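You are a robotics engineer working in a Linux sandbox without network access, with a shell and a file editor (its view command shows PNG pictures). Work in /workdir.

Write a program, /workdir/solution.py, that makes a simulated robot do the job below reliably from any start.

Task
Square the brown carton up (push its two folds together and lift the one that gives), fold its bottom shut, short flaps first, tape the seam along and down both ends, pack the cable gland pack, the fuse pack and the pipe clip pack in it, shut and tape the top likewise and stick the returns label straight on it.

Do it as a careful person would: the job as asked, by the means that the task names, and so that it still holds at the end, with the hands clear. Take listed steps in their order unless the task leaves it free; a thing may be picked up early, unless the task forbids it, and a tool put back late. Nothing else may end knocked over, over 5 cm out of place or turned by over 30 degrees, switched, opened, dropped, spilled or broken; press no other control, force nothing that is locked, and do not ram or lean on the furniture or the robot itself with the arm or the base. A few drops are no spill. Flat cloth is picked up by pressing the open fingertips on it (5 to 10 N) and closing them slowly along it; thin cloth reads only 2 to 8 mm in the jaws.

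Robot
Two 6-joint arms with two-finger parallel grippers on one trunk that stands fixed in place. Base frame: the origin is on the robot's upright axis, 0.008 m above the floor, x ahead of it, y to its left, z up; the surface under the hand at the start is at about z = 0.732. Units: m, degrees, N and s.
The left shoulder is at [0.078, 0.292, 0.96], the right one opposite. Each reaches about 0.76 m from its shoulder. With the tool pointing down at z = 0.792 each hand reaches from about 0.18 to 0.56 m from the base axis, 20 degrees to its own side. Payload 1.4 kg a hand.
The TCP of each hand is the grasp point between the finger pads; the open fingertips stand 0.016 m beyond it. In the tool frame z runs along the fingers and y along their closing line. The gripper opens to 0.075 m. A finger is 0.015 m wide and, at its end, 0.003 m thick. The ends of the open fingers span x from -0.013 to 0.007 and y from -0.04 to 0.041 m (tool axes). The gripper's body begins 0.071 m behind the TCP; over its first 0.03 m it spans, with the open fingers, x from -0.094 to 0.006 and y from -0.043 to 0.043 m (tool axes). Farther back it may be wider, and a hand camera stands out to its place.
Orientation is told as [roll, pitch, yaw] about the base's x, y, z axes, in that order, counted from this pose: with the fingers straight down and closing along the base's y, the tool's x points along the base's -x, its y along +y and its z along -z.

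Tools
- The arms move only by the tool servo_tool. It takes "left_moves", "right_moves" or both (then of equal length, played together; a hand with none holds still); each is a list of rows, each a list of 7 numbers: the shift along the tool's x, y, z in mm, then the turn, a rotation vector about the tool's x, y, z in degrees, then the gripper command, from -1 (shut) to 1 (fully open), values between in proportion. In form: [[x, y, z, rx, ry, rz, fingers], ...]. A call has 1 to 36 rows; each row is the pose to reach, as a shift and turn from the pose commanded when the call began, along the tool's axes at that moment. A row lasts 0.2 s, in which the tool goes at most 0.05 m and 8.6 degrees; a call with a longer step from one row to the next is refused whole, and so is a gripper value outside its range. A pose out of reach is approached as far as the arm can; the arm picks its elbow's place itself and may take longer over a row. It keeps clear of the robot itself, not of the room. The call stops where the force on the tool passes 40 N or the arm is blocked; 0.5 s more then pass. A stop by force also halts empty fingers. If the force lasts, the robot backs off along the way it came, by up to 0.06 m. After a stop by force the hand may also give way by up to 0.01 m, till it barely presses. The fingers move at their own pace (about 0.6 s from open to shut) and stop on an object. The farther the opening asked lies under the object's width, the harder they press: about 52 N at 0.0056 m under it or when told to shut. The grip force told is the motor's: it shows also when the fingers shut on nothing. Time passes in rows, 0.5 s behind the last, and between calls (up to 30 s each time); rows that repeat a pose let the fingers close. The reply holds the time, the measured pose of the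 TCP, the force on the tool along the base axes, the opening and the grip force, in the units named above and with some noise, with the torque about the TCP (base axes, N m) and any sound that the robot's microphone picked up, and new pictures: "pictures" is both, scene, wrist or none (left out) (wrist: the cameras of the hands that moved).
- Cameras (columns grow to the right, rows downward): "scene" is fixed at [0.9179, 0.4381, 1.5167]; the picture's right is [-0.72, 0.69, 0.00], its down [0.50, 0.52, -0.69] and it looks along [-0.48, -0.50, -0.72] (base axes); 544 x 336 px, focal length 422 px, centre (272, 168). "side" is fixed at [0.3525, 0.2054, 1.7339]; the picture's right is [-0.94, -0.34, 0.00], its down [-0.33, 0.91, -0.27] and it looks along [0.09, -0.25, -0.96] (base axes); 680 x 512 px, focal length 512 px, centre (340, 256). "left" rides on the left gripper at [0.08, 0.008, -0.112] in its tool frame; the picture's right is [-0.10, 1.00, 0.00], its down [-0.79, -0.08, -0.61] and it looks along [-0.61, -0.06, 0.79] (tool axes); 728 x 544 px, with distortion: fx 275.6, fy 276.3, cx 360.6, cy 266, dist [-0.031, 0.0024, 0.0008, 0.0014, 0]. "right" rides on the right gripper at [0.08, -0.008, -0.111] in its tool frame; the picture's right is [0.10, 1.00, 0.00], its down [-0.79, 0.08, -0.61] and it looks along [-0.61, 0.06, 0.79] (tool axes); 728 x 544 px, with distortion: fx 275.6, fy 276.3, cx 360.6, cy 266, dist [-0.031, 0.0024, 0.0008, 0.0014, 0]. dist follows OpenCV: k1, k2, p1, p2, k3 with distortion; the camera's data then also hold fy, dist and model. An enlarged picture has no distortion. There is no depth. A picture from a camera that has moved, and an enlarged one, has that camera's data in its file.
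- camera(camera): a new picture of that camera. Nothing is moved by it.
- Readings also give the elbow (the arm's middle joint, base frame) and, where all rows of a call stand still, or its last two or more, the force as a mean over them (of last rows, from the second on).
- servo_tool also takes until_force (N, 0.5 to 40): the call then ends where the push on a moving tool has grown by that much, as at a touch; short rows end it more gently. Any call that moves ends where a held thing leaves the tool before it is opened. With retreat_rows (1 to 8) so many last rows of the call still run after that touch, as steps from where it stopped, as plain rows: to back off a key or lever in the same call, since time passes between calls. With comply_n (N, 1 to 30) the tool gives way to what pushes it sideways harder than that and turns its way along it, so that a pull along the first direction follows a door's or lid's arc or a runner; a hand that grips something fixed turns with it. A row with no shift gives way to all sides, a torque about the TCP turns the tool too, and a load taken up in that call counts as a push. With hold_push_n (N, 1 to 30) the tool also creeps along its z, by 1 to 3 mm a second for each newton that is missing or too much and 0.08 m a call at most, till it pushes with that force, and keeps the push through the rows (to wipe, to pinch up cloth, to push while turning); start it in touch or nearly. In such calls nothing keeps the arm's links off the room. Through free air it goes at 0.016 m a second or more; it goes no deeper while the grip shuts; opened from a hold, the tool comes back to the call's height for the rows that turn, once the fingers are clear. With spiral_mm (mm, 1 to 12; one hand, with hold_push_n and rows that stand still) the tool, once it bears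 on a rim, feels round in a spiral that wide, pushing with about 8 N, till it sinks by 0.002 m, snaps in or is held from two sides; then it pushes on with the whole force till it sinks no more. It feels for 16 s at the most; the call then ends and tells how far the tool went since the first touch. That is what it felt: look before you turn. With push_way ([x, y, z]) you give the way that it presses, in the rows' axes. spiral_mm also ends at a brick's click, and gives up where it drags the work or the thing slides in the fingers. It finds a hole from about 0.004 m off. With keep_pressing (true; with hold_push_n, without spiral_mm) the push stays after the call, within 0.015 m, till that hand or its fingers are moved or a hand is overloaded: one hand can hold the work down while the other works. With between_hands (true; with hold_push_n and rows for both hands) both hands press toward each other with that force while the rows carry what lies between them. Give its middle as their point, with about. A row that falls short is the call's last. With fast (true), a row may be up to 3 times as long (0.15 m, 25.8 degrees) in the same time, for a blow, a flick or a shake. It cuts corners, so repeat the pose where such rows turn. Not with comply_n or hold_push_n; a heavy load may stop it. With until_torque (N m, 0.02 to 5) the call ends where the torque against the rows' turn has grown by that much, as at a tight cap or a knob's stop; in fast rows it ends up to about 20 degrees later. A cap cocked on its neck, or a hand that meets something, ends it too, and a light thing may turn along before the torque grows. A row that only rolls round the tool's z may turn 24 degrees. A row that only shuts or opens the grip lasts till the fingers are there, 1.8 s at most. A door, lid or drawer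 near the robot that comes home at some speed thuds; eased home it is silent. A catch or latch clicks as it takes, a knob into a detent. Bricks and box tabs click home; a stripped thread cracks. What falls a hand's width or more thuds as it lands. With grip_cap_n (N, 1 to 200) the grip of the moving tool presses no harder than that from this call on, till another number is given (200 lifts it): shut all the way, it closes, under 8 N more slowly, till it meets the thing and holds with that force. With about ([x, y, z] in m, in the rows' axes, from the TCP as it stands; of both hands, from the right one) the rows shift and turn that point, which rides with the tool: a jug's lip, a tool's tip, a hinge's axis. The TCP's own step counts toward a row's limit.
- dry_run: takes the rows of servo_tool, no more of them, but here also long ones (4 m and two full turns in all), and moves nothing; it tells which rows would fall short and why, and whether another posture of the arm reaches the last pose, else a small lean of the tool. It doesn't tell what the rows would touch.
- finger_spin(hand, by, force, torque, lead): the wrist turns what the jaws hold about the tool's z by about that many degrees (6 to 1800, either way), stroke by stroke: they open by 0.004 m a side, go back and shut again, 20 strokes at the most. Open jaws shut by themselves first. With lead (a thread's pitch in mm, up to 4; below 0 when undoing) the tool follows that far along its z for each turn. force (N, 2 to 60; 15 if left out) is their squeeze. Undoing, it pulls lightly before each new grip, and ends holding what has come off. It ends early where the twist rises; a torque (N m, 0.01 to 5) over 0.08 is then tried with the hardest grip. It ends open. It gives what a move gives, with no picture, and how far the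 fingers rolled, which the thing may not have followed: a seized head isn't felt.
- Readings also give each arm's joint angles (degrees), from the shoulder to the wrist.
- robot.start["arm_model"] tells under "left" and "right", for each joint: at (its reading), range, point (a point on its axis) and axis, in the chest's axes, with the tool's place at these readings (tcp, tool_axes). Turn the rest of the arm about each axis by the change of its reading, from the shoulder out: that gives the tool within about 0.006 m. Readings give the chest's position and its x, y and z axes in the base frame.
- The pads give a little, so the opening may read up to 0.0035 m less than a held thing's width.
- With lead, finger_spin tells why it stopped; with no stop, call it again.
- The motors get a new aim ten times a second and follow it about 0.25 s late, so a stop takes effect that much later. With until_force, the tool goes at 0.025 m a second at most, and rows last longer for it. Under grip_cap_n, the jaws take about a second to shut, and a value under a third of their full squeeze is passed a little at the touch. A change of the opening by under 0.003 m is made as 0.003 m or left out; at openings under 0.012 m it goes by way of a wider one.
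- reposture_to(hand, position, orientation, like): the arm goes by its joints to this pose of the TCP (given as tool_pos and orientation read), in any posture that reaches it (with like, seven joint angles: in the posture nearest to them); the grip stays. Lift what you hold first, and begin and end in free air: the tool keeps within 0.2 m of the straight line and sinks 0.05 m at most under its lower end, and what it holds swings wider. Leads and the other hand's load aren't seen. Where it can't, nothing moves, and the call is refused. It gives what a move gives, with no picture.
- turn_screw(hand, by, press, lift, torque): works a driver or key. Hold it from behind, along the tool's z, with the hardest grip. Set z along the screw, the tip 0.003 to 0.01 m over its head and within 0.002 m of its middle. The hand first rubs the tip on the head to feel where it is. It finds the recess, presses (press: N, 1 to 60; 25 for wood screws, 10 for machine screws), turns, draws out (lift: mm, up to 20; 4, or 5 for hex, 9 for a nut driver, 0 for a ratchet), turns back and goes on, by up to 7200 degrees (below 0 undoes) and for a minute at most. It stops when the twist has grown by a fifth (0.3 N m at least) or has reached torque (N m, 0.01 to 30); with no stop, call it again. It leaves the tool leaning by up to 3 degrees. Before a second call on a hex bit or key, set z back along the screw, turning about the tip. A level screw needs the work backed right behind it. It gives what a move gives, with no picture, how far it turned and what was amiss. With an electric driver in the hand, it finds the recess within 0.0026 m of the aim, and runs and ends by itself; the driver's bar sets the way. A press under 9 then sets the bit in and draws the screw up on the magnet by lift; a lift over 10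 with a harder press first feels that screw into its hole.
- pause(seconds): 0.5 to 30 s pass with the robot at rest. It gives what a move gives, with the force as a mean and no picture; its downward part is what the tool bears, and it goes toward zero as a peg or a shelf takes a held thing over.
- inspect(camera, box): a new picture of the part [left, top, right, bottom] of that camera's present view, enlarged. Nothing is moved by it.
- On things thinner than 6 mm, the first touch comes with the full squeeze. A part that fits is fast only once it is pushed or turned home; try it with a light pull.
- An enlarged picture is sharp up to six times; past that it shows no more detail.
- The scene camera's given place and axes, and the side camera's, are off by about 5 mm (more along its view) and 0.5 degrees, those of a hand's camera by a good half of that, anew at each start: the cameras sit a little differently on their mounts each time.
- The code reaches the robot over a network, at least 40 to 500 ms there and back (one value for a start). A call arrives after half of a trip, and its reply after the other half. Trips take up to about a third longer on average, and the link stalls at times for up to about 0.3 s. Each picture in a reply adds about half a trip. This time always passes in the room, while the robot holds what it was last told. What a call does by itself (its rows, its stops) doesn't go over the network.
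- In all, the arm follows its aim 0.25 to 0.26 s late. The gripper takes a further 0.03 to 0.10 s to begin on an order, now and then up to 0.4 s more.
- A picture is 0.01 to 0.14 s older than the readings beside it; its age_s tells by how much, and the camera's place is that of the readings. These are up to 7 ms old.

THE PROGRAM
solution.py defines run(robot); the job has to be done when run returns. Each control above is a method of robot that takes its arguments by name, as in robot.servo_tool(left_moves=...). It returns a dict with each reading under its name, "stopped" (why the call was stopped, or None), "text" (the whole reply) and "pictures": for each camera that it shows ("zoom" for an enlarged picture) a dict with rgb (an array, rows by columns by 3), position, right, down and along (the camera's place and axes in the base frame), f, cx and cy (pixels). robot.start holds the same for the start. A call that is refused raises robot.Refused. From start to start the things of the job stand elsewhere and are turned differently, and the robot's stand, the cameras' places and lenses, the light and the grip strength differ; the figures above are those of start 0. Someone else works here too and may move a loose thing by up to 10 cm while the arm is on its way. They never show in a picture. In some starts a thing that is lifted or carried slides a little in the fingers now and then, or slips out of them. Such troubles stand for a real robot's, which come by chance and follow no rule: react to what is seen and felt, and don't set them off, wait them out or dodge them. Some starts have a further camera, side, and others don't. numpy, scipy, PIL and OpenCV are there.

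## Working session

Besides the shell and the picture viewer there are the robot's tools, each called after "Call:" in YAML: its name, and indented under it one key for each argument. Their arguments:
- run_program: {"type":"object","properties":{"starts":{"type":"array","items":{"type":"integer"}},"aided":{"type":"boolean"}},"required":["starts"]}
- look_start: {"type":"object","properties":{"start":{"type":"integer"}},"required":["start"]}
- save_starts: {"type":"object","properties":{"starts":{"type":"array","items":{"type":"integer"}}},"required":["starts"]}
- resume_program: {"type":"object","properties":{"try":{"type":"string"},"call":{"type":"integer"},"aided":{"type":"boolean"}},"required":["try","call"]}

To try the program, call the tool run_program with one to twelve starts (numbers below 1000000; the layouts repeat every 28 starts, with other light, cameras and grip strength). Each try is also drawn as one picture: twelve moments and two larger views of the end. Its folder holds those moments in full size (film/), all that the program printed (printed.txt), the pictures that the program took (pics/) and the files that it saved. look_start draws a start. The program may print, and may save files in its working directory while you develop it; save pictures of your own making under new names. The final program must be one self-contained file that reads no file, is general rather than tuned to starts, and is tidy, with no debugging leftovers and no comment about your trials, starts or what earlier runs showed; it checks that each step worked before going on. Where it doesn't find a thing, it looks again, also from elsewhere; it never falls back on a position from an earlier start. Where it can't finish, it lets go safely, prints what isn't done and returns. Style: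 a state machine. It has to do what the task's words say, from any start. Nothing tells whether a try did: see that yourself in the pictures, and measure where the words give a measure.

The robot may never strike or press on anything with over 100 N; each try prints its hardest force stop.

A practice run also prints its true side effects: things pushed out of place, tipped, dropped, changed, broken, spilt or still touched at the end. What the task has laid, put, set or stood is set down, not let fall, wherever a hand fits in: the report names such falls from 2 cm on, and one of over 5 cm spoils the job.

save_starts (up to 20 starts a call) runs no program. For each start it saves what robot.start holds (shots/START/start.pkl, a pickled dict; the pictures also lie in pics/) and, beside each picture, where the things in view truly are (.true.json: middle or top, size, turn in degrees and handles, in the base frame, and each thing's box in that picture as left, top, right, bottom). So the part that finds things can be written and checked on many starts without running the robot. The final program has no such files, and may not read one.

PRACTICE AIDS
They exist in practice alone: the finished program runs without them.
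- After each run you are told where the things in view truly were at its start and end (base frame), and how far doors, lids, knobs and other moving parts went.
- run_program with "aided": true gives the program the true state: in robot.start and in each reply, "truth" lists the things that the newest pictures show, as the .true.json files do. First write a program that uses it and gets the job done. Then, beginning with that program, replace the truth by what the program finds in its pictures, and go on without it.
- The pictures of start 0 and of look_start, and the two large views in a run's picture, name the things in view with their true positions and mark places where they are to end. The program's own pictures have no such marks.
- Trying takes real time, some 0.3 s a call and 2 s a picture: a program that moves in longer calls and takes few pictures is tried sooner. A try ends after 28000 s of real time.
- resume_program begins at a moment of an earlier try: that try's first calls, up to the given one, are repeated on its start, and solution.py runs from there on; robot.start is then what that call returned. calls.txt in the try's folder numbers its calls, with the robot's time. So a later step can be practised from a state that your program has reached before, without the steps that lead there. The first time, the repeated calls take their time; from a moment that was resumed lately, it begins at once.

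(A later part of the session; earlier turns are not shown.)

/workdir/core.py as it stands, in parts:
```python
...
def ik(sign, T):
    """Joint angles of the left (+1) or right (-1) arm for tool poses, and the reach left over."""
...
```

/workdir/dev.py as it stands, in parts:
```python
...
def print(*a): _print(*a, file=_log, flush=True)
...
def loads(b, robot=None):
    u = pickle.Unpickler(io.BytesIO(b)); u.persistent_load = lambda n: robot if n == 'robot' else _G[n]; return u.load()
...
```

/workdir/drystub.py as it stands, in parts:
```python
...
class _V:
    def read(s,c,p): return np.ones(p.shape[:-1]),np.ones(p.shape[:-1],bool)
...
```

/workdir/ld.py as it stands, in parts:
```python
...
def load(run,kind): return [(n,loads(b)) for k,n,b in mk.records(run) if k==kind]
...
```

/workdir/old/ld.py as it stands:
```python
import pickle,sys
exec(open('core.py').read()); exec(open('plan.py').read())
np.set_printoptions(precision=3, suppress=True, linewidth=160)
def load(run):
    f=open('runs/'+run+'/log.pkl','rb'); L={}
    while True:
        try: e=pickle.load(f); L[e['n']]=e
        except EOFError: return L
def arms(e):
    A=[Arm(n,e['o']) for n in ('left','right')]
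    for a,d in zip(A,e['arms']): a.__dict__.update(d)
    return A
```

```bash
cd /workdir && cat dev.py | head -110; d=$(ls -d */119_start66 2>/dev/null || ls -d */*119*66*); echo $d; ls $d | head -20; sed -n 78,100p $d/calls.txt | cut -c1-250
```

```text
# ================================================================ development harness (not part of the final program)
import pickle, io, time, traceback
np.set_printoptions(precision=3, suppress=True, linewidth=160)
_G = globals(); _print = print; _log = _pk = None
def print(*a): _print(*a, file=_log, flush=True)
def fmt(v, k=1): return ','.join(f'{x * k:.0f}' for x in v)
def leeway(sign, T):
    q, slack = ik(sign, T); return np.minimum(np.minimum(q - JOINT_LOW, JOINT_HIGH - q).min(-1), slack * 1000)
Load.__new__.__defaults__ = (0,)
class D: n = 0; truth = {}; fresh = {}; job = None; o = None; pics = 0; t0 = time.time(); views = []
class Counted:
    def __init__(s, r): s.r = r; s.start = r.start; s.Refused = r.Refused
    def __getattr__(s, name):
        def call(**kw):
            D.n += 1
            return getattr(s.r, name)(**kw)
        return call
class Pk(pickle.Pickler):
    def persistent_id(s, o):
        if isinstance(o, Counted): return 'robot'
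        if isinstance(o, type) and _G.get(o.__name__) is o: return o.__name__
def dumps(o):
    f = io.BytesIO(); Pk(f).dump(o); return f.getvalue()
def loads(b, robot=None):
    u = pickle.Unpickler(io.BytesIO(b)); u.persistent_load = lambda n: robot if n == 'robot' else _G[n]; return u.load()
def _vget(v):
    d = dict(v.__dict__, colours={}); d['rgb'] = cv2.imencode('.jpg', (v.rgb / v.gains).clip(0, 255).round().astype('u1'), [1, 97, 7, 0x111111])[1]; d['hidden'] = cv2.imencode('.png', v.hidden)[1]; return d
def _vset(v, d):
    v.__dict__.update(d); v.rgb = cv2.imdecode(d['rgb'], 1).astype('f4') * v.gains; v.hidden = cv2.imdecode(d['hidden'], 0)
View.__getstate__, View.__setstate__ = _vget, _vset
def patch(cls):
    def deco(f):
        old = getattr(cls, f.__name__); setattr(cls, f.__name__, lambda s, *a, **k: f(old, s, *a, **k)); return _G.get(f.__name__)
    return deco
def record(kind, **k): pickle.dump((kind, D.n, dumps(dict(k, truth=D.truth, fresh=list(D.fresh)))), _pk); _pk.flush()
def carton_text():
    c = D.fresh.get('brown carton')
    d = {''.join(w[0] for w in n.split()[2:]): t['now'] for n, t in D.fresh.items() if 'now' in t}
    w = d.get('lw', d.get('rw', 180 - d.get('bw', 999)))
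    return 'wall %.0f ' % w + ' '.join(f'{k}={v:.0f}' for k, v in sorted(d.items()) if k[-1] == 'f' and abs(v) > 1.5) + (' @%s y%.0f t%.0f' % (fmt(np.add(c['centre'], D.fresh.get('brown carton back wall', c)['centre']), 500), c['yaw'], c['tilt']) if c else '')
def arm_text(a): return f"{a.name[0]} {fmt(app(a.T, a.contact), 1000)} e {fmt(a.error(), 1000)} F {fmt(a.push())} g {a.gap * 1000:.0f}"
def hooks():
    @patch(Body)
    def take(old, s, o):
        D.fresh = {t['name']: t for t in o.get('truth') or []}; D.truth.update(D.fresh); D.o = o
        if o.get('stopped'): print('!STOP', D.n, o['stopped'][:150])
        for k in o:
            if 'out of reach' in k: print('!SHORT', D.n, k[:5], str(o[k])[-90:])
        h = re.findall('heard: (.*)', o.get('text', ''))
        if h and h != ['rip']: print('!SOUND', D.n, h)
        return old(s, o) if 'left_tool_pos' in o else o
    @patch(Body)
    def play(old, s, rows, options):
        for arm in rows[0]:
            T = np.array([r[arm][0] for r in rows]); T = T[leeway(arm.sign, T).argmin()]
            if leeway(arm.sign, T) < 0.01: print('!reach', D.n + 1, arm.name, ik(arm.sign, T)[0].round(0))
        r = old(s, rows, options)
        who = [f for f in traceback.extract_stack() if f.name not in ('play', '<lambda>', 'move', 'go')][-1]
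        print(' ', D.n, who.name, ' | '.join(arm_text(a) for a in rows[0]), '#', carton_text(), 'rip' * ('rip' in s.heard))
        record('move', arms=s.arms); return r
    @patch(Eyes)
    def view(old, s, camera, box=None):
        v = old(s, camera, box); v.n = D.n; record('view', view=v, camera=camera, arms=s.body.arms); return v
    @patch(Carton)
    def find(old, s, views, loose):
        r = old(s, views, loose); print('~', D.n, 'carton', r, len(views), 'share %.2f' % D.share, fmt(s.B[:3, 3], 1000), 'y%.1f c%.0f' % (heading(s.B[:, 0]), s.corner), fmt(s.upper), '#', carton_text()); record('fit', views=[v.n for v in views], pieces=carton_pieces(s.B, s.upper, s.lower, s.corner)); return r
    @patch(Thing)
    def find(old, s, views, *a):
        r = old(s, views, *a)
        if s.T is not None: record('fit', views=[v.n for v in views], pieces=[app(s.T, p) for p in s.pieces])
        if len(views) < 9: t = D.truth.get(s.name.replace('tape', 'blue tape').replace('carton', 'brown carton')); print('~', D.n, s.name, r, len(views), 'share %.2f' % D.share, r and (fmt(s.T[:2, 3], 1000), round(heading(s.T[:, 0]))), t and (fmt(t['centre'], 1000), t['yaw']))
        return r
    @patch(Thing)
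    def find_hold(old, s, view, tool, held):
        r = old(s, view, tool, held); views = [view]; t = D.fresh.get(s.name.replace('tape', 'blue tape'))
        if r is not None: record('fit', views=[v.n for v in views], pieces=[app(tool @ inv(r), p) for p in s.pieces]); d = inv(held) @ r
        print('~', D.n, 'hold', r is not None and (fmt(d[:3, 3], 1000), fmt(rotvec(d[:3, :3])), fmt(app(tool @ inv(r), s.middle), 1000)), t and (fmt(t['centre'], 1000), t['tilt'])); return r
    def fit2(*a, fit=fit):
        r = fit(*a); D.share = r[1]; return r
    _G['fit'] = fit2
    @patch(Job)
    def enter(old, s, state):
        record('state', job=s, state=state.__name__); print('=', D.n, state.__name__, '%.0fs' % (time.time() - D.t0), carton_text())
        if state.__name__ in UNTIL and D.n > (RESUME or {'n': 0})['n']:
            UNTIL.remove(state.__name__)
            if state.__name__ not in UNTIL: return None
        try: return old(s, state)
        except Setback as e:
            print('!SETBACK', D.n, e, [f.name + ':%d' % f.lineno for f in traceback.extract_tb(e.__traceback__) if f.name not in ('enter', '<lambda>')]); raise
def upgrade(room):
    room.packs.sort(key=lambda p: -p.size[2])
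    things = lambda r: [r.flat, r.gun, r.label, r.leaflet] + r.packs
    for old, new in zip(things(room), things(Room())): old.__dict__ = {**new.__dict__, **{k: v for k, v in old.__dict__.items() if k in ('T', 'held', 'holder')}}
    return room
def run(robot):
    global _log, _pk
    _log, _pk = open('log.txt', 'w'), open('log.pkl', 'wb'); hooks(); robot = Counted(robot)
    if RESUME:
        e = loads(RESUME['state'], robot); job, state, D.n, D.truth = e['job'], RESUME.get('as') or e['state'], RESUME['n'], e['truth']; upgrade(job.room); job.carton and job.carton.__dict__.setdefault('others', [])
    else: job, state = Job(robot), 'survey'
    job.__dict__.setdefault('lost', None); job.__dict__.setdefault('torn', False); job.setbacks = Counter(); job.__dict__.setdefault('done', {'pack the ' + p.name for p in job.__dict__.get('packed', [])}); job.body.__dict__.setdefault('trail', [dict.fromkeys(job.body.arms)]); D.job = job; job.body.take(robot.start)
    try: job.run(getattr(job, state))
    except Setback: pass
    except Exception: print('!CRASH', traceback.format_exc())
    print('= end', D.n, '%.0fs' % (time.time() - D.t0), carton_text())
runs/119_start66
calls.txt
film
film.png
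log.pkl
log.txt
pics
printed.txt
solution.py
78 131.4 s camera
79 132.4 s servo_tool
80 133.2 s servo_tool
81 134.8 s servo_tool
82 135.6 s servo_tool
83 139.0 s servo_tool
84 140.0 s servo_tool
85 140.1 s camera
86 146.1 s servo_tool
87 146.2 s camera
88 147.2 s servo_tool
89 148.5 s servo_tool
90 149.3 s servo_tool
91 150.1 s servo_tool
92 151.1 s servo_tool
93 151.9 s servo_tool
94 154.3 s servo_tool
95 156.2 s servo_tool
96 157.1 s servo_tool
97 157.9 s servo_tool
98 160.5 s servo_tool
99 161.3 s servo_tool
100 162.1 s servo_tool
```

```bash
cd /workdir && cat ld.py | head -60; cat > t1.py <<'E'
exec(open('ld.py').read())
recs=load('119_start66')
for k,n,e in recs:
    if k=='move' and 77<=n<=95:
        e=loads(e) if isinstance(e,bytes) else e
        a=e['arms'][0]
        print(n,'told',ik(1,a.told)[0].round(1),round(ik(1,a.told)[1]*1000,1),'cmd',ik(1,a.command)[0].round(1),round(ik(1,a.command)[1]*1000,1),'goal',ik(1,a.goal)[0].round(1),round(ik(1,a.goal)[1]*1000,1))
print(a.offset,a.shift)
E
python3 t1.py
```

```text
import mk,sys,glob
exec(compile(mk.source()+open('dev.py').read(),'solution.py','exec')); print=_print
def load(run,kind): return [(n,loads(b)) for k,n,b in mk.records(run) if k==kind]
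def state(run,name,k=0): return [e for n,e in load(run,'state') if e['state']==name][k]
def draw(v,*shapes,w=None):
    im=(v.rgb*(1-0.4*v.hidden[...,None]*[0,1,0])).clip(0,255).astype('u1')[...,::-1].copy()
    for pieces,c in zip(shapes,[(0,255,0),(0,0,255),(255,0,255)]*9):
        for p in v.project(v.outline(pieces,0.006)[0]): cv2.circle(im,(int(p[0]+.5),int(p[1]+.5)),1,c,-1)
    return im
def sheet(ims,cols,w):
    h=w*3//4; o=[]
    for i in ims:
        k=min(w/i.shape[1],h/i.shape[0]); i=cv2.resize(i,None,fx=k,fy=k,interpolation=cv2.INTER_AREA)[:h,:w]; c=np.zeros((h,w,3),'u1'); c[:i.shape[0],:i.shape[1]]=i; o.append(c)
    o+=[o[0]*0]*(-len(o)%cols); cv2.imwrite('v/m.png',np.vstack([np.hstack(o[i:i+cols]) for i in range(0,len(o),cols)]))
def true_pose(name,T):
    t=T[{'carton':'brown carton','tape gun':'blue tape gun'}.get(name,name)]; R=rot(Z,t['yaw'])
    p=np.array(t['centre'])+R@{'carton':[.075,0,0],'tape gun':[.038,.003,0],'leaflet':[0,-.0965,0]}.get(name,[0,0,0]); p[2]=T['fuse pack']['foot_top_z'][0]
    return pose(p,R)
def exact(T):
    ref={'':(0,0),' left wall':(-.035,0),' back wall':(.15,0),' right wall':(.185,0)}
    for e,s in (('top',1),('bottom',-1)): ref.update({' front %s flap'%e:(0,s*.088),' back %s flap'%e:(.15,s*.088),' left %s flap'%e:(-.035,s*.0845),' right %s flap'%e:(.185,s*.0845)})
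    a=np.array([(*v,0) for k,v in ref.items() if 'brown carton'+k in T])-[.075,0,0]; b=np.array([T['brown carton'+k]['centre'] for k in ref if 'brown carton'+k in T])
    r=least_squares(lambda x:(app(place(x,0),a)-b)[:,:2].ravel(),[*b.mean(0)[:2],T['brown carton']['yaw']]); return np.r_[r.x,T['brown carton']['centre'][2]-.002]
def fits(run,*ns,w=400,cols=4):
    V={n:e['view'] for n,e in [(n,loads(b)) for k,n,b in mk.records(run) if k=='view' and any(m-5<=n<=m for m in ns)]}
    sheet([draw(V[k],e['pieces']) for n,e in load(run,'fit') if n in ns for k in e['views']],cols,w)
def arms_at(run,m): return [loads(b)['arms'] for k,n,b in mk.records(run) if k in('move','view') and n==m][0]
def pics(run,*ns): return [loads(b)['view'].rgb.clip(0,255).astype('u1')[...,::-1] for k,n,b in mk.records(run.replace('_','_start')) if k=='view' and n in ns]
def vw(run,n): return [loads(b) for k,m,b in mk.records(run.replace('_','_start')) if k=='view' and m==n][0]Traceback (most recent call last):
  File "/workdir/t1.py", line 2, in <module>
    recs=load('119_start66')
TypeError: load() missing 1 required positional argument: 'kind'
```

View /workdir/runs/119_start66/film.png

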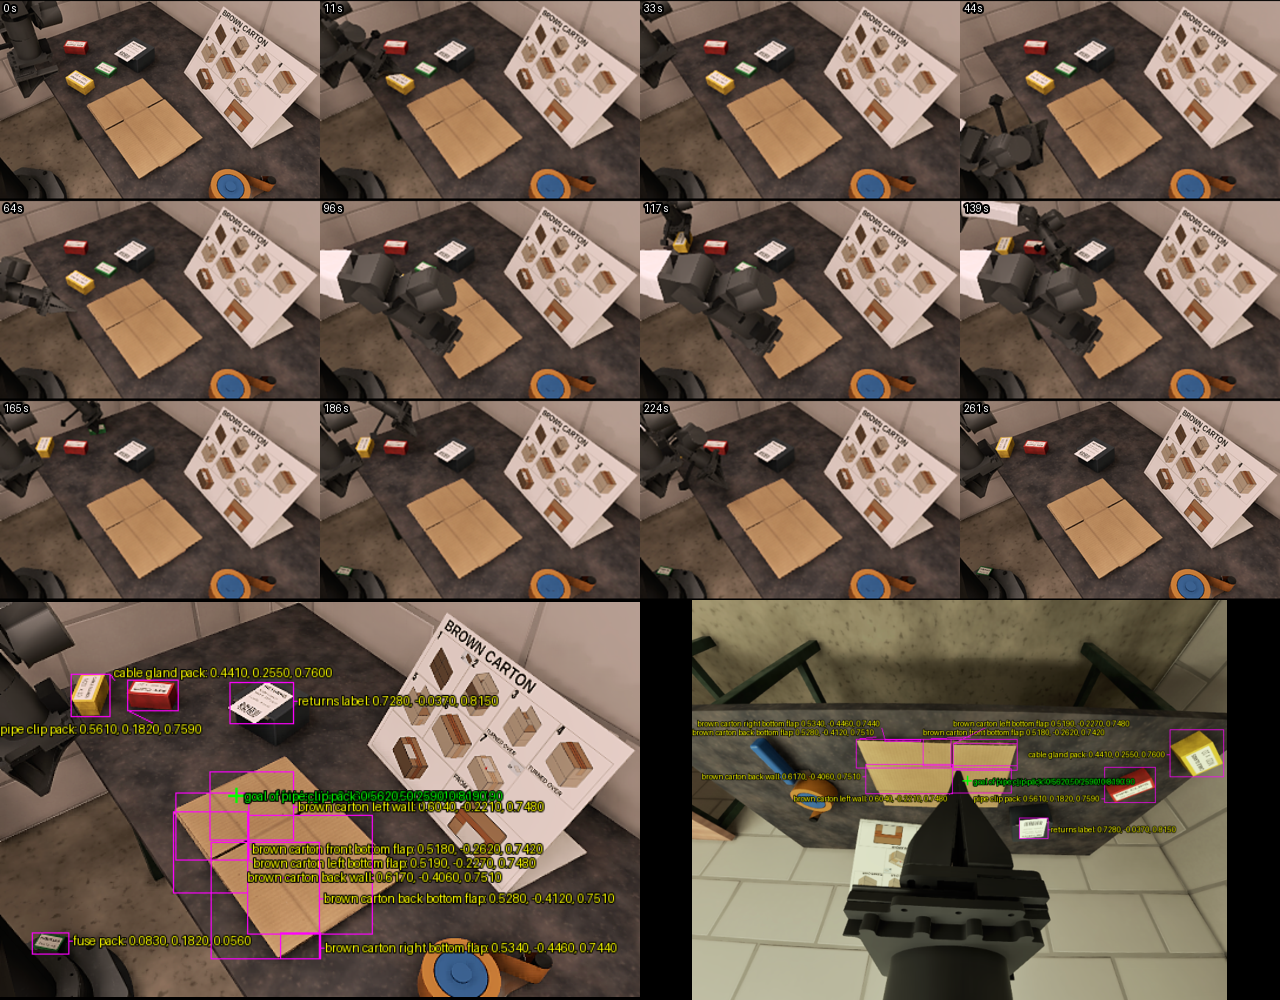

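```bash
cd /workdir && cat > t1.py <<'E'
exec(open('ld.py').read())
for n,e in load('119_start66','move'):
    if 77<=n<=110:
        a=e['arms'][0]
        print(n,'told',ik(1,a.told)[0].round(0),round(ik(1,a.told)[1]*1000,1),'cmd',ik(1,a.command)[0].round(0),round(ik(1,a.command)[1]*1000,1),'goal',ik(1,a.goal)[0].round(0),round(ik(1,a.goal)[1]*1000,1))
print(a.offset,a.shift)
E
python3 t1.py; cat job9.py
```

```text
77 told [ 23.  64.  50.  34.  65. -33.] 25.6 cmd [ 23.  65.  49.  34.  66. -34.] 23.6 goal [ 22.  63.  54.  31.  65. -34.] 31.9
79 told [ 23.  69.  44.  36.  65. -34.] 18.1 cmd [ 23.  70.  43.  37.  65. -34.] 16.2 goal [ 23.  67.  49.  32.  64. -35.] 24.3
80 told [ 23.  70.  42.  37.  65. -34.] 16.0 cmd [ 23.  70.  42.  38.  65. -34.] 15.3 goal [ 23.  67.  49.  32.  64. -35.] 24.3
81 told [ 25.  86.  18.  45.  66. -32.] 0.3 cmd [ 25.  88.  14.  47.  66. -32.] 0.0 goal [ 25.  82.  27.  38.  65. -33.] 3.6
82 told [ 25.  85.  20.  43.  66. -32.] 0.9 cmd [ 25.  89.  14.  48.  67. -32.] 0.0 goal [ 25.  82.  27.  38.  65. -33.] 3.6
83 told [ 25.  87.  17.  46.  66. -32.] 0.2 cmd [ 25.  89.  14.  48.  67. -32.] 0.0 goal [ 25.  82.  27.  38.  65. -33.] 3.6
84 told [ 25.  86.  17.  48.  66. -32.] 0.1 cmd [ 25.  86.  14.  49.  66. -32.] 0.0 goal [ 25.  81.  26.  41.  65. -33.] 2.9
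86 told [  1.  82.  20.  50.  83. -12.] 0.8 cmd [  0.  63.  57.  19.  81. -10.] 36.9 goal [ -0.  63.  61.  18.  80. -12.] 42.8
88 told [  0.  84.  19.  47.  81. -11.] 0.6 cmd [  1.  67.  55.  19.  81. -10.] 32.3 goal [ -0.  65.  59.  17.  80. -12.] 39.8
89 told [  0.  84.  19.  44.  81. -11.] 0.5 cmd [ 1. 64. 58. 11. 82. -9.] 37.2 goal [ -0.  65.  59.  17.  80. -12.] 39.8
90 told [  0.  84.  19.  44.  81. -11.] 0.5 cmd [ 1. 64. 58. 11. 82. -9.] 37.2 goal [ -0.  65.  59.  17.  80. -12.] 39.8
91 told [  0.  84.  19.  44.  81. -11.] 0.5 cmd [ 1. 64. 58. 11. 82. -9.] 37.2 goal [ -0.  65.  59.  17.  80. -12.] 39.8
92 told [  1.  85.  19.  44.  81. -10.] 0.5 cmd [ 1. 66. 58. 10. 82. -9.] 37.9 goal [ -0.  67.  59.  15.  80. -12.] 40.2
93 told [  1.  85.  19.  44.  81. -10.] 0.5 cmd [ 1. 67. 58. 11. 82. -9.] 38.4 goal [ -0.  67.  59.  15.  80. -12.] 40.2
94 told [  1.  86.  16.  45.  81. -10.] 0.1 cmd [ 1. 67. 58. 11. 82. -9.] 38.4 goal [ -0.  67.  59.  15.  80. -12.] 40.2
97 told [  0.  84.  20.  44.  81. -10.] 0.7 cmd [  0.  84.  20.  44.  81. -10.] 0.7 goal [ -0.  79.  32.  36.  80. -11.] 6.4
98 told [  0.  85.  19.  44.  81. -10.] 0.6 cmd [  0.  84.  20.  44.  81. -10.] 0.7 goal [ -0.  79.  32.  36.  80. -11.] 6.4
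99 told [  0.  85.  19.  44.  81. -10.] 0.6 cmd [  0.  84.  20.  44.  81. -10.] 0.7 goal [ -0.  79.  32.  36.  80. -11.] 6.4
100 told [  0.  85.  19.  44.  81. -10.] 0.6 cmd [ -1.  53.  74.  15.  80. -12.] 68.8 goal [ -1.  53.  76.  13.  80. -13.] 73.9
101 told [  1.  86.  17.  44.  82. -10.] 0.3 cmd [  1.  68.  55.  19.  82. -10.] 33.4 goal [ -0.  67.  59.  15.  80. -12.] 40.2
102 told [  1.  89.  14.  47.  82. -10.] -0.0 cmd [  1.  68.  55.  19.  82. -10.] 33.4 goal [ -0.  67.  59.  15.  80. -12.] 40.2
103 told [  1.  87.  15.  45.  82. -10.] 0.0 cmd [  1.  68.  55.  19.  82. -10.] 33.4 goal [ -0.  67.  59.  15.  80. -12.] 40.2
104 told [  1.  86.  17.  45.  82. -10.] 0.2 cmd [  1.  66.  55.  20.  82. -10.] 32.8 goal [ -0.  65.  59.  17.  80. -12.] 39.8
105 told [  1.  87.  14.  47.  82. -10.] -0.1 cmd [  1.  66.  55.  20.  82. -10.] 32.8 goal [ -0.  65.  59.  17.  80. -12.] 39.8
106 told [  1.  87.  14.  47.  82. -10.] -0.1 cmd [  1.  66.  55.  20.  82. -10.] 32.8 goal [ -0.  65.  59.  17.  80. -12.] 39.8
107 told [  1.  87.  14.  47.  82. -10.] -0.1 cmd [  1.  66.  55.  20.  82. -10.] 32.8 goal [ -0.  65.  59.  17.  80. -12.] 39.8
108 told [  0.  84.  19.  48.  82. -10.] 0.5 cmd [  1.  63.  58.  21.  82. -10.] 37.5 goal [ -0.  63.  61.  18.  80. -12.] 42.8
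109 told [ 1.  8. 76. 87. 90.  2.] 73.6 cmd [ 1. -7. 96. 78. 91.  2.] 128.6 goal [-0. -8. 98. 76. 90.  0.] 133.2
[-0.173  0.177  0.203 -1.212 -0.649 -0.893] [-0.006  0.005 -0.003]


# The states in their order. A setback sends the job back to the first one of its line.
STAGES = [('survey', 'measure'), ('arrange', 'square'), ('stand',), ('turn_gun',), ('fold_short_flaps',), ('fold_long_flaps',),
          ('take_gun', 'cover', 'start_tape', 'finish_tape'), ('park_gun',), ('turn_over',), ('turn',), ('take_pack', 'stow_pack'),
          ('return_gun',), ('take_label', 'lay_label', 'press_label', 'check_label')]
TASKS = ['square the carton', 'fold the bottom', 'tape the bottom', 'pack the cable gland pack', 'pack the fuse pack',
         'pack the pipe clip pack', 'fold the top', 'tape the top', 'put the tape gun back', 'stick the label on straight']
MOST_ENTRIES, MOST_SETBACKS = 16, 4


class Job(Labelling):
    """The state machine. Each state is a method that returns the next one."""

    def run(self, state):
        entries, setbacks = Counter(), self.setbacks
        while state:
            name = state.__name__
            entries[name] += 1
            try:
                if entries[name] > MOST_ENTRIES:
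                    raise Setback('this step is not getting anywhere')
                state = self.enter(state)
            except (Setback, self.body.robot.Refused) as setback:
                print('%s: %s' % (name, setback))
                setbacks[name] += 1
                go_on = self.recover() and setbacks[name] < MOST_SETBACKS
                state = go_on and getattr(self, next(stage[0] for stage in STAGES if name in stage))
        left = [task for task in TASKS if task not in self.done]
        print('Not done: %s.' % ', '.join(left) if left else 'The job is done.')

    def enter(self, state):
        return state()

    def recover(self):
        """Returns whether the hands could be brought clear."""
        for _ in range(3):
            try:
                self.come_away()
                return True
            except (Setback, self.body.robot.Refused) as setback:
                print('recover: %s' % setback)
        return False

    def come_away(self):
        """Both hands stop pressing, put back what they hold and go to rest. What they have lost is looked for."""
        body, room = self.body, self.room
        if self.work is None:
            return
        body.move(*(arm.goal for arm in body.arms))
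        self.retrace()
        for thing in [room.gun] + room.packs:
            if thing.held is not None:
                self.put(getattr(self, thing.holder), thing, thing.T)
        thing, self.lost = self.lost, None
        if thing and not (thing in room.packs and self.carton and self.inside(thing)):
            self.sight(thing)

    def retrace(self):
        """The hands go back the way they came since they were last in free air. From there the empty ones go to rest."""
        body, busy = self.body, list(self.body.arms)
        trail, body.trail = body.trail, []
        try:
            while busy and trail:
                for arm in [arm for arm in busy if trail[-1].get(arm, 0) is None or arm.clearance(arm.q, self.obstacles()) > 0.015]:
                    if arm.order:
                        arm.carry()
                    if not arm.weight:
                        self.rest(arm, self.obstacles())
                    busy.remove(arm)
                ways = {arm.name: way for arm, way in trail.pop().items() if arm in busy}
                if ways:
                    body.move(**ways, speed=0.08)
        finally:
            body.trail = trail
            body.clear(*(arm for arm in body.arms if arm not in busy))


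def run(robot):
    job = Job(robot)
    job.run(job.survey)
```

```bash
cd /workdir && cat job3.py step3.py; W=190 ./rg 119_71 680 800 "zzzz" c | cut -c1-170 | sed 's/# wall.*@/@/' | head -130
```

```text
class Taping(Folding):
    """Taping the seam of whichever end is up."""

    def turn_gun(self):
        """The wrist cannot take the gun in the working hold as it lies, so it is first laid down turned."""
        gun = self.room.gun
        self.park = self.fetch(self.right, gun, lambda: plan_park(self.right, self.room, self.work))
        self.home = gun.T if self.home is None else self.home
        self.put(self.right, gun, self.park)
        return self.fold_short_flaps

    def take_gun(self):
        self.centre((1, 3))
        self.fetch(self.right, self.room.gun, lambda: (WORKING_HOLD, WORKING_HOLD, None))
        return self.cover

    def cover(self):
        """The left hand shuts both long flaps and stays on them."""
        body, arm, gun, B = self.body, self.left, self.room.gun, self.locate((1, 3))
        R = plan_cover(arm, B, self.room.around(), gun_balls(self.right, gun, B, [(SEAM[2], ON_TOP, -35)])[:1]).poses[0, :3, :3]
        body.travel(arm, shifted(covering(B, R, 45).T, 0.05 * Z), self.obstacles(), OPEN)
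        if self.moved():
            return self.cover
        body.go(arm, covering(B, R, 40), speed=0.08)
        body.settle(arm, tries=1)
        force = 0
        for angle in (52, 60, 68, 76, 84, 90):
            body.go(arm, covering(B, R, angle, force + 2.5), speed=0.06, rest=1)
            force = min(20, arm.resistance(-Z))
        body.go(arm, covering(B, R, 90, 24), speed=0.06, rest=1)
        if not -0.035 < arm.error()[2] < 0.004:
            raise Setback('the long flaps do not shut')
        self.carton.upper = SHUT
        self.glimpse()
        return self.start_tape

    def roll(self, stations, pitch, force=0.0, toward=None):
        """Leads the roller through stations (x, z) of the carton's frame, pressing toward a direction of that frame.
        If the left hand is on the carton it pushes against that. Returns whether tape was heard to come off the roll."""
        B, (left, right), heard = self.carton.B, self.body.arms, ''
        normals = [] if toward is None else [B[:3, :3] @ toward]
        push = force * sum(normals, 0 * Z)
        brace = Way(left.goal, [*(-0.7 * push[:2]), left.force[2]]) if left.force.any() else None
        for x, z in stations:
            right.correct(normals)
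            self.body.move(brace, Way(gun_at(B, x, z, pitch) @ self.room.gun.held, push), speed=0.03)
            heard += self.body.heard
            if right.gap < 0.01:
                self.check_hold(right, self.room.gun)
            if np.linalg.norm(right.error()) > 0.025:
                raise Setback('the roller is off the seam')
        self.torn |= 'snap' in heard
        return 'rip' in heard

    def stick(self, stations, pitch, toward):
        """Rolls the tape on. Where none comes off the roll, the gun is swung a little to either side and pressed harder."""
        gun, missed, ahead = self.room.gun, 0, unit(np.subtract(stations[1], stations[0]))

        def swing(station, angle):
            eased = self.roll([station], pitch, 0, toward)
            gun.held = gun.held @ pose(R=rot(Y, angle))
            gun.burden(self.right, gun.held)
            return self.roll([station], pitch, 0, toward) or eased

        for station in stations:
            for angle, lead, force in RUBS:
                if angle and swing(station, angle) or self.roll([station + lead * ahead], pitch, force, toward):
                    missed = 0
                    break
            else:
                missed += 1
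            if missed > 1:
                raise Setback('the tape does not stick')

    def start_tape(self):
        """Tapes up the right end and as far along the seam as the left hand leaves room. The roller tells if the carton gives way."""
        self.body.travel(self.right, gun_at(self.carton.B, 0.16, LEG[0], -35) @ self.room.gun.held, self.obstacles())
        self.check_hold(self.right, self.room.gun)
        self.roll([(0.14, LEG[0]), (0.134, LEG[0])], -35)
        self.torn = False
        self.stick([(ON_WALL, z) for z in LEG], -35, -X)
        self.roll([(ON_WALL, 0.043)], -35, 3, -X)
        self.carton.B = self.carton.B @ pose(min(0, self.right.error() @ self.carton.B[:3, 0] + 0.004) * X)
        self.roll([(ON_WALL, 0.05)], -35, 1.5, -X)
        self.roll([(0.128, 0.06), (0.127, 0.069), (0.118, 0.072), (0.102, 0.069)], -35)
        self.stick([(x, ON_TOP) for x in SEAM[:3]], -35, -Z)
        self.withdraw(self.left)
        return self.finish_tape

    def finish_tape(self):
        """Tapes the rest of the seam and down the left end, and draws the gun away until the tape parts."""
        body, (left, right), gun, B = self.body, self.body.arms, self.room.gun, self.locate()
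        self.stick([(x, ON_TOP) for x in SEAM[3:]], -18, -Z)
        self.roll([(-0.103, ON_TOP)], -18, 3, -Z)
        self.roll([(-0.108, ON_TOP)], -18, 1.5, -Z)
        self.roll([(-0.114, 0.07)], -12)
        self.roll([(-0.126, 0.069)], -4)
        self.roll([(-0.133, 0.06), (-0.133, 0.042)], 5)
        steady, force = plan_steady(body.arms, gun, B, self.room.around(), 0.008 * self.setbacks['finish_tape'])
        body.travel(left, backed(steady, 0.03), self.obstacles(), 0)
        body.go(left, [steady, Way(steady, -force / 2 * Z), Way(steady, -force * Z)], speed=0.04)
        self.stick([(-ON_WALL, z) for z in LEG[::-1]], 5, X)
        self.roll([(-ON_WALL, LEG[0]), (-0.135, LEG[0])], 5)
        self.withdraw(left)
        self.roll([(-0.15, LEG[0])], 5)
        body.go(right, plan_cut(right, gun, B, self.obstacles(), left).poses[-1], speed=0.04)
        if 'snap' not in body.heard:
            raise Setback('the tape has not parted')
        if self.torn and self.setbacks['finish_tape'] < 2:
            raise Setback('the tape has torn on the way')
        self.done.add('tape the ' + self.carton.upper_end())
        return self.park_gun

    def park_gun(self):
        if self.room.gun.held is not None:
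            self.put(self.right, self.room.gun, self.park)
        return self.return_gun if self.carton.upper_end() == 'top' else self.turn_over

    def return_gun(self):
        gun = self.room.gun
        self.put(self.right, gun, self.fetch(self.right, gun, lambda: plan_return(self.right, gun, self.home, self.obstacles(gun))))
        distance, angle = apart(*(T @ pose(gun.middle) for T in (gun.T, self.home)))
        if distance > 0.04 or angle > 25:
            return self.return_gun
        self.done.add('put the tape gun back')
        return self.take_label


# ---------------------------------------------------------------- the tape gun

ON_WALL, ON_TOP = 0.1255, 0.064                             # the roller's axis in the carton's frame
LEG, SEAM = (0.009, 0.025, 0.041), np.linspace(0.104, -0.101, 12)     # where it presses the tape on
RUBS = ((0, 0.002, 4.5), (0, 0.003, 5.5), (3, 0.002, 5.5), (-6, 0.002, 5.5), (9, 0, 7), (-12, 0, 7), (6, 0.005, 8))


def gun_hold(tilt, facing, back=0.0):
    return pose([-0.085 - back, -0.02, 0.02 + back / 10], aim(sin(tilt) * X - cos(tilt) * Z, y=-facing * Y))


WORKING_HOLD = gun_hold(20, 1)


def moving_holds():
    ways = [(tilt, roll, back) for tilt in range(-20, 61, 10) for roll in (-16, -8, 0, 8, 16) for back in (0, 0.04) if tilt > 40 or not back]
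    held = np.array([gun_hold(tilt, -1, back) for tilt, _, back in ways])
    return Holds(np.array([turned(T, T[:3, 3], X, roll) for T, (_, roll, _) in zip(held, ways)]), held,
                 np.array([((tilt - 15) / 40) ** 2 + (roll / 10) ** 2 + 45 * back for tilt, roll, back in ways]))


def gun_at(B, x, z, pitch):
    """The gun with its roller at a place in the plane of the seam and its handle leading to the left."""
    return B @ at(x * X + z * Z, aim(-Y, x=cos(45 - pitch) * X - sin(45 - pitch) * Z), ROLLER)[0]


def plan_park(arm, room, work):
    """A plan to lay the gun beside the carton, turned so that the arm can take it in the working hold."""
    spots = places(np.arange(0.26, 0.62, 0.02), np.arange(-0.68, -0.3, 0.02), range(10, 91, 10), room.z)
    around = room.around(room.gun) + [Block(work, (0.3, 0.2, 0.5))]
    outline = np.vstack([disc(0.055, (0, 0.009, 0.02)), ROLLER, HANDLE])
    inset = np.array([room.inset(app(T, [(0, 0, 0), ROLLER, (-0.1, -0.02, 0)])).min() for T in spots])
    cost = (np.exp((0.03 - spacing(spots, outline, around[1:])) / 0.02) + np.exp((0.03 - inset) / 0.015)
            + np.exp((-0.55 - app(inv(room.edge), spots[:, :3, 3])[:, 1]) / 0.02))
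    cost = rate_holds(arm, spots @ WORKING_HOLD, around, GUN.gap, cost + np.exp((20 - arm.leeway(spots @ WORKING_HOLD)) / 8))
    best = np.argsort(cost)[:150]
    return plan_carry(arm, room.gun, moving_holds(), spots[best], around, cost[best])


def gun_balls(arm, gun, B, stations):
    """The balls of the arm with the gun at some stations of its run, and those of the arm alone."""
    poses = np.array([gun_at(B, *station) @ WORKING_HOLD for station in stations])
    balls = gun.burden(copy(arm), WORKING_HOLD).balls(ik(arm.sign, poses)[0], GUN.width)
    first, bare = 2 * len(FINGER_BALLS) + len(HAND_BALLS), balls.copy()
    bare[:, first:first + len(GUN.balls)] = bare[:, :1]
    return np.reshape([balls, bare], (2, -1, 4))


def plan_steady(arms, gun, B, around, wary):
    """A left fingertip holds the carton down while the roller presses on its left end. The nearer to the middle, the
    less the carton turns, but the robot also keeps the arms apart as they are commanded, for which `wary` adds to the
    margin. Returns the pose and the force."""
    R, off = gripping(-Z, 51)
    spots = np.array([(x, y, 0.0525) for x in (-0.09, -0.07, -0.05, -0.03) for y in (0.03, 0.045, 0.06)])
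    poses, cost = at(app(B, spots), R).reshape(-1, 4, 4), np.add.outer(2 * off, 25 * spots[:, 1] - 15 * spots[:, 0]).ravel()
    other = gun_balls(arms[1], gun, B, [(-0.133, 0.042, 5), (-ON_WALL, LEG[0], 5)])
    for force, margin in ((17, 0.018 + wary), (13, 0.014 + wary), (11, 0.004 + wary), (8, 0.004)):
        with suppress(Setback):
            options = Options(arms[0], np.stack([poses, arms[0].pressing(poses, -force * Z)], 1),
                              [around + carton_blocks(B, SHUT), []], 0, cost, 1000)
            return options.best(other + [[[0, 0, 0, 0.004]], [[0, 0, 0, margin]]]).poses[0], force
    raise Setback('there is no room to hold the carton')


def plan_cut(arm, gun, B, around, other):
    """The gun is drawn on from the end of its run, to wherever there is room."""
    ways = [(y, z, pitch) for y in (-1, -0.5, 0) for z in (0, 0.5) for pitch in (5, -10, -25)]
    poses = [[shifted(gun_at(B, -ON_WALL, LEG[0], pitch), 0.135 * B[:3, :3] @ unit([-1, y, z])) @ gun.held] for y, z, pitch in ways]
    return Options(arm, poses, [around], arm.gap, np.array([z - y / 2 for y, z, _ in ways])).best(other.balls(other.q)[None])


def plan_return(arm, gun, home, around):
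    steps = places((-0.028, -0.014, 0, 0.014), (-0.014, 0, 0.014), (-18, -9, 0, 9), 0)
    spots = home @ pose(gun.middle) @ steps @ pose(-gun.middle)
    cost = [np.dot(apart(T, pose()), [60, 0.08]) for T in steps] + np.exp((0.04 - spacing(spots, GUN.balls[:, :3], around[1:])) / 0.01)
    return plan_carry(arm, gun, moving_holds(), spots, around, cost)
 680 roll l 426,-42,848 e -2,4,-7 F -1,2,-15 g 0 | r 328,-17,844 e -1,-7,2 F 6,-2,-2 g 22 @422,-98,802 y-45 t90
 681 roll l 426,-41,847 e -2,5,-8 F -1,1,-16 g 0 | r 331,-13,826 e 2,-3,0 F 5,-3,-2 g 22 @422,-98,802 y-45 t90 
 682 roll l 426,-41,847 e -2,5,-8 F -1,1,-16 g 0 | r 331,-13,811 e 2,-4,1 F 5,-3,-1 g 22 @422,-98,802 y-45 t90 
 683 roll l 426,-42,848 e -2,4,-7 F 1,-1,-15 g 0 | r 330,-3,813 e 1,6,1 F -0,-0,-1 g 22 @422,-98,802 y-45 t90 
 684 roll l 426,-42,848 e -2,4,-7 F 1,-0,-15 g 0 | r 322,-6,810 e 0,-3,-2 F -1,0,1 g 22 @422,-98,802 y-45 t90 
 685 withdraw l 421,-17,904 e -2,-1,-3 F 0,2,3 g 0 @422,-98,802 y-45 t90 
 686 travel l 307,298,1026 e -0,-2,4 F 1,1,-4 g 0 @422,-98,802 y-45 t90 
 687 roll r 313,8,812 e 2,0,0 F -2,-0,0 g 22 @422,-98,802 y-45 t90 
!SOUND 688 [snap]
 688 finish_tape r 232,89,811 e -2,3,-0 F 0,0,-1 g 22 @422,-98,802 y-45 t90 
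= 688 park_gun 1124s wall 88 bbf=90 btf=90 fbf=90 ftf=90 lbf=90 ltf=90 rtf=90 @422,-98,802 y-45 t90
 690 travel r 378,-636,810 e 1,0,5 F 0,-0,-1 g 22 @474,-41,802 y-45 t90 
~ 691 hold 2,0,24, 0,0,0, 216,-640,830 230,-636,821, 18
 692 put r 376,-643,805 e -1,-7,13 F 2,0,-2 g 22 @474,-41,802 y-45 t90 
 693 settle r 377,-643,804 e -1,-6,13 F 4,0,-3 g 22 @474,-41,802 y-45 t90 
 694 settle r 378,-643,804 e 0,-6,12 F 4,1,-3 g 22 @474,-41,802 y-45 t90 
 695 settle r 378,-642,803 e 1,-6,12 F 5,1,-4 g 22 @474,-41,802 y-45 t90 
 696 put r 379,-642,803 e 2,-6,25 F 5,1,-4 g 22 @474,-41,802 y-45 t90 
 697 release r 201,-669,757 e 1,-6,21 F 6,-0,-14 g 22 @474,-41,802 y-45 t90 
!STOP 698 stopped in row 1 right hand: the force on the tool passed its limit at 45 N the readings are from after the stop; the commanded pose is now the me
!SETBACK 699 an arm has met something [park_gun:2207, put:1776, release:1834, grip:463, go:439, move:389, play:2503, play:432]
 700 come_away l 303,301,1021 e -5,1,-1 F 0,0,-0 g 0 | r 202,-669,753 e -0,-0,0 F 0,-0,-0 g 50 @474,-41,802 y-45 t90 
 701 travel l 303,301,1021 e -5,1,-1 F 0,0,-0 g 0 @474,-41,802 y-45 t90 
 702 retrace r 202,-669,753 e -0,-0,0 F 0,-0,-0 g 50 @474,-41,802 y-45 t90 
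 703 retrace r 200,-666,751 e -0,-3,15 F 3,-1,-7 g 22 @474,-41,802 y-45 t90 
 704 retrace r 200,-666,751 e -0,-3,15 F 3,-1,-7 g 22 @474,-41,802 y-45 t90 
 705 retrace r 201,-665,752 e 0,-2,3 F 1,1,-3 g 22 @474,-41,802 y-45 t90 
 706 retrace r 201,-665,752 e 0,-2,3 F 1,1,-3 g 22 @474,-41,802 y-45 t90 
 707 retrace r 201,-665,752 e 0,-2,3 F 1,1,-3 g 22 @474,-41,802 y-45 t90 
 708 retrace r 201,-665,752 e 0,-2,3 F 1,1,-3 g 22 @474,-41,802 y-45 t90 
 709 retrace r 185,-664,766 e -6,3,-17 F -3,0,10 g 22 @474,-41,802 y-45 t90 
 710 travel r 314,-304,1015 e 7,-4,-7 F -2,1,6 g 22 @422,-8,802 y-59 t90 
= 710 park_gun 1161s wall 88 btf=90 ftf=90 lbf=90 ltf=90 rtf=90 @422,-8,802 y-59 t90
= 710 return_gun 1161s wall 88 btf=90 ftf=90 lbf=90 ltf=90 rtf=90 @422,-8,802 y-59 t90
 711 travel r 188,-671,812 e 0,-1,-2 F 0,0,-0 g 50 @423,-6,802 y-59 t90 
~ 715 tape gun False 3 share 0.07 False 486,-506,777, -155.0
 716 travel r 165,-617,913 e 2,1,-2 F -0,1,1 g 0 @423,-6,802 y-59 t90 
~ 717 tape gun False 1 share 0.00 False 486,-507,777, -155.0
 718 travel r 260,-534,985 e 1,2,-4 F -1,-2,-1 g 0 @423,-6,802 y-59 t90 
~ 719 tape gun False 2 share 0.35 False 487,-507,777, -156.0
 720 travel r 31,-490,895 e 1,-0,0 F -0,0,-3 g 0 @423,-6,802 y-59 t90 
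~ 721 tape gun False 3 share 0.35 False 487,-507,777, -156.0
 722 travel r -72,-472,886 e 2,1,-0 F 0,-0,3 g 0 @423,-6,802 y-59 t90 
~ 723 tape gun False 3 share 0.25 False 487,-507,777, -156.0
 724 travel r 275,-454,857 e -2,-0,-7 F 0,1,1 g 0 @424,-4,802 y-60 t90 
~ 725 tape gun False 3 share 0.11 False 490,-510,777, -156.0
 726 travel r 87,-666,864 e 2,-1,-2 F -2,-1,-2 g 0 @424,-3,802 y-60 t90 
~ 727 tape gun False 3 share 0.11 False 492,-511,777, -157.0
!STOP 728 stopped in row 14 right hand: the arm was blocked forearm on something outside; the commanded pose is now the measured one
!SETBACK 729 the tape gun is not to be seen [return_gun:2212, fetch:1748, aim_at:1716, sight:1707, seek:1686]
 730 come_away l 303,301,1021 e -5,1,-1 F 0,0,-0 g 0 | r 261,-360,884 e 0,0,0 F -0,-0,-0 g 0 @424,1,802 y-61 t90 
 731 travel l 303,301,1021 e -5,1,-1 F 0,0,-0 g 0 @424,1,802 y-61 t90 
 732 travel r 309,-299,1022 e 1,1,0 F -0,0,3 g 0 @426,3,802 y-62 t90 
= 732 return_gun 1196s wall 88 bbf=90 btf=90 fbf=90 ftf=90 lbf=90 ltf=90 @426,3,802 y-62 t90
 733 travel r 188,-672,814 e -1,-1,1 F 0,-0,-2 g 50 @426,3,802 y-62 t90 
~ 737 tape gun False 3 share 0.09 False 496,-516,777, -157.0
 738 travel r 165,-621,916 e 1,-2,1 F 0,-0,-1 g 0 @426,3,802 y-62 t90 
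~ 739 tape gun False 1 share 0.00 False 496,-516,777, -157.0
 740 travel r 256,-537,987 e -3,-0,-2 F 0,2,2 g 0 @426,3,802 y-62 t90 
~ 741 tape gun False 2 share 0.35 False 497,-517,777, -158.0
 742 travel r 9,-480,885 e 1,3,0 F 0,-0,1 g 0 @426,3,802 y-62 t90 
~ 743 tape gun False 3 share 0.24 False 497,-517,777, -158.0
 744 travel r 9,-469,902 e -3,-0,-0 F 1,0,-5 g 0 @426,3,802 y-62 t90 
~ 745 tape gun False 3 share 0.24 False 497,-517,777, -158.0
 746 travel r 250,-468,883 e 1,-2,-0 F 0,-0,1 g 0 @426,3,802 y-62 t90 
~ 747 tape gun False 3 share 0.21 False 500,-522,777, -158.0
 748 travel r 60,-669,883 e -2,4,-0 F 0,0,0 g 0 @426,3,802 y-62 t90 
~ 749 tape gun False 3 share 0.15 False 501,-523,777, -158.0
 750 travel r 207,-214,883 e -0,-2,-1 F -0,1,2 g 0 @426,6,802 y-62 t90 
~ 751 tape gun False 3 share 0.31 False 502,-524,777, -159.0
!SETBACK 751 the tape gun is not to be seen [return_gun:2212, fetch:1748, aim_at:1716, sight:1707, seek:1686]
 752 come_away l 303,301,1021 e -5,1,-1 F 0,0,-0 g 0 | r 207,-214,883 e -0,-2,-1 F -0,1,2 g 0 @426,6,802 y-62 t90 
 753 travel l 303,301,1021 e -5,1,-1 F 0,0,-0 g 0 @426,6,802 y-62 t90 
 754 travel r 307,-300,1020 e -1,0,-2 F -0,0,2 g 0 @426,9,802 y-62 t90 
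= 754 return_gun 1228s wall 88 bbf=90 btf=90 ftf=90 lbf=90 ltf=90 @426,9,802 y-62 t90
 755 travel r 188,-675,814 e -1,-5,0 F 1,-0,-1 g 50 @426,9,802 y-62 t90 
~ 759 tape gun False 3 share 0.04 False 505,-526,777, -159.0
 760 travel r 158,-642,910 e 1,2,-2 F -0,0,2 g 0 @426,9,802 y-62 t90 
~ 761 tape gun False 1 share 0.00 False 505,-528,777, -159.0
 762 travel r 240,-610,930 e -1,-0,-1 F 0,1,2 g 0 @426,9,802 y-62 t90 
~ 763 tape gun False 2 share 0.00 False 506,-527,777, -159.0
 764 travel r 10,-480,885 e 2,3,0 F 0,-0,2 g 0 @426,9,802 y-62 t90 
~ 765 tape gun False 3 share 0.14 False 506,-527,777, -159.0
 766 travel r 10,-469,902 e -1,-0,-0 F 1,-0,-4 g 0 @426,9,802 y-62 t90 
~ 767 tape gun False 3 share 0.16 False 506,-527,777, -159.0
 768 travel r 250,-467,881 e 1,-0,-2 F 0,-0,1 g 0 @426,9,802 y-62 t90 
~ 769 tape gun False 3 share 0.16 False 509,-530,777, -160.0
 770 travel r -35,-591,1063 e 1,1,1 F -1,2,2 g 0 @426,9,802 y-62 t90 
~ 771 tape gun False 3 share 0.13 False 509,-530,777, -160.0
 772 travel r 206,-214,885 e -1,-2,0 F 0,0,-1 g 0 @427,12,802 y-62 t90 
~ 773 tape gun False 3 share 0.39 False 511,-533,777, -161.0
!SETBACK 773 the tape gun is not to be seen [return_gun:2212, fetch:1748, aim_at:1716, sight:1707, seek:1686]
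 774 come_away l 303,301,1021 e -5,1,-1 F 0,0,-0 g 0 | r 207,-214,885 e -0,-1,0 F 0,0,-0 g 0 @427,12,802 y-62 t90 
 775 travel l 303,301,1021 e -5,1,-1 F 0,0,-0 g 0 @427,12,802 y-62 t90 
 776 travel r 307,-301,1019 e -0,-1,-3 F -0,0,2 g 0 @427,12,802 y-62 t90 
= 776 return_gun 1260s wall 88 bbf=90 btf=90 ftf=90 lbf=90 ltf=90 @427,12,802 y-62 t90
 777 travel r 188,-669,813 e -0,2,-0 F 0,-0,-1 g 50 @427,12,802 y-62 t90 
~ 781 tape gun False 3 share 0.06 False 514,-538,777, -161.0
 782 travel r 163,-619,916 e -0,-1,1 F 0,0,0 g 0 @427,12,802 y-62 t90 
~ 783 tape gun False 1 share 0.00 False 515,-539,777, -161.0
 784 travel r 258,-535,988 e -1,1,-1 F -0,-0,0 g 0 @427,12,802 y-62 t90 
~ 785 tape gun False 2 share 0.34 False 515,-540,777, -161.0
 786 travel r 12,-473,887 e 0,3,1 F 1,0,-1 g 0 @427,12,802 y-62 t90 
~ 787 tape gun False 3 share 0.27 False 515,-540,777, -161.0
 788 travel r 17,-473,901 e -1,0,-1 F 1,-0,-3 g 0 @427,12,802 y-62 t90 
~ 789 tape gun False 3 share 0.27 False 515,-540,777, -161.0
 790 travel r 258,-472,883 e 3,-2,-1 F 0,-0,0 g 0 @427,12,802 y-62 t90 
~ 791 tape gun False 3 share 0.19 False 518,-542,777, -162.0
 792 travel r 60,-672,883 e -2,1,0 F 0,0,-1 g 0 @427,12,802 y-62 t90 
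~ 793 tape gun False 3 share 0.15 False 518,-542,777, -162.0
 794 travel r 236,-216,885 e -3,0,-1 F 0,-0,2 g 0 @428,13,802 y-63 t90 
~ 795 tape gun False 3 share 0.26 False 520,-546,777, -162.0
!SETBACK 795 the tape gun is not to be seen [return_gun:2212, fetch:1748, aim_at:1716, sight:1707, seek:1686]
 796 come_away l 303,301,1021 e -5,1,-1 F 0,0,-0 g 0 | r 235,-216,885 e -5,0,-1 F 0,-0,2 g 0 @428,13,802 y-63 t90 
 797 travel l 303,301,1021 e -5,1,-1 F 0,0,-0 g 0 @428,13,802 y-63 t90 
 798 travel r 305,-299,1022 e -2,1,-0 F -0,0,3 g 0 @429,17,802 y-62 t90 
```

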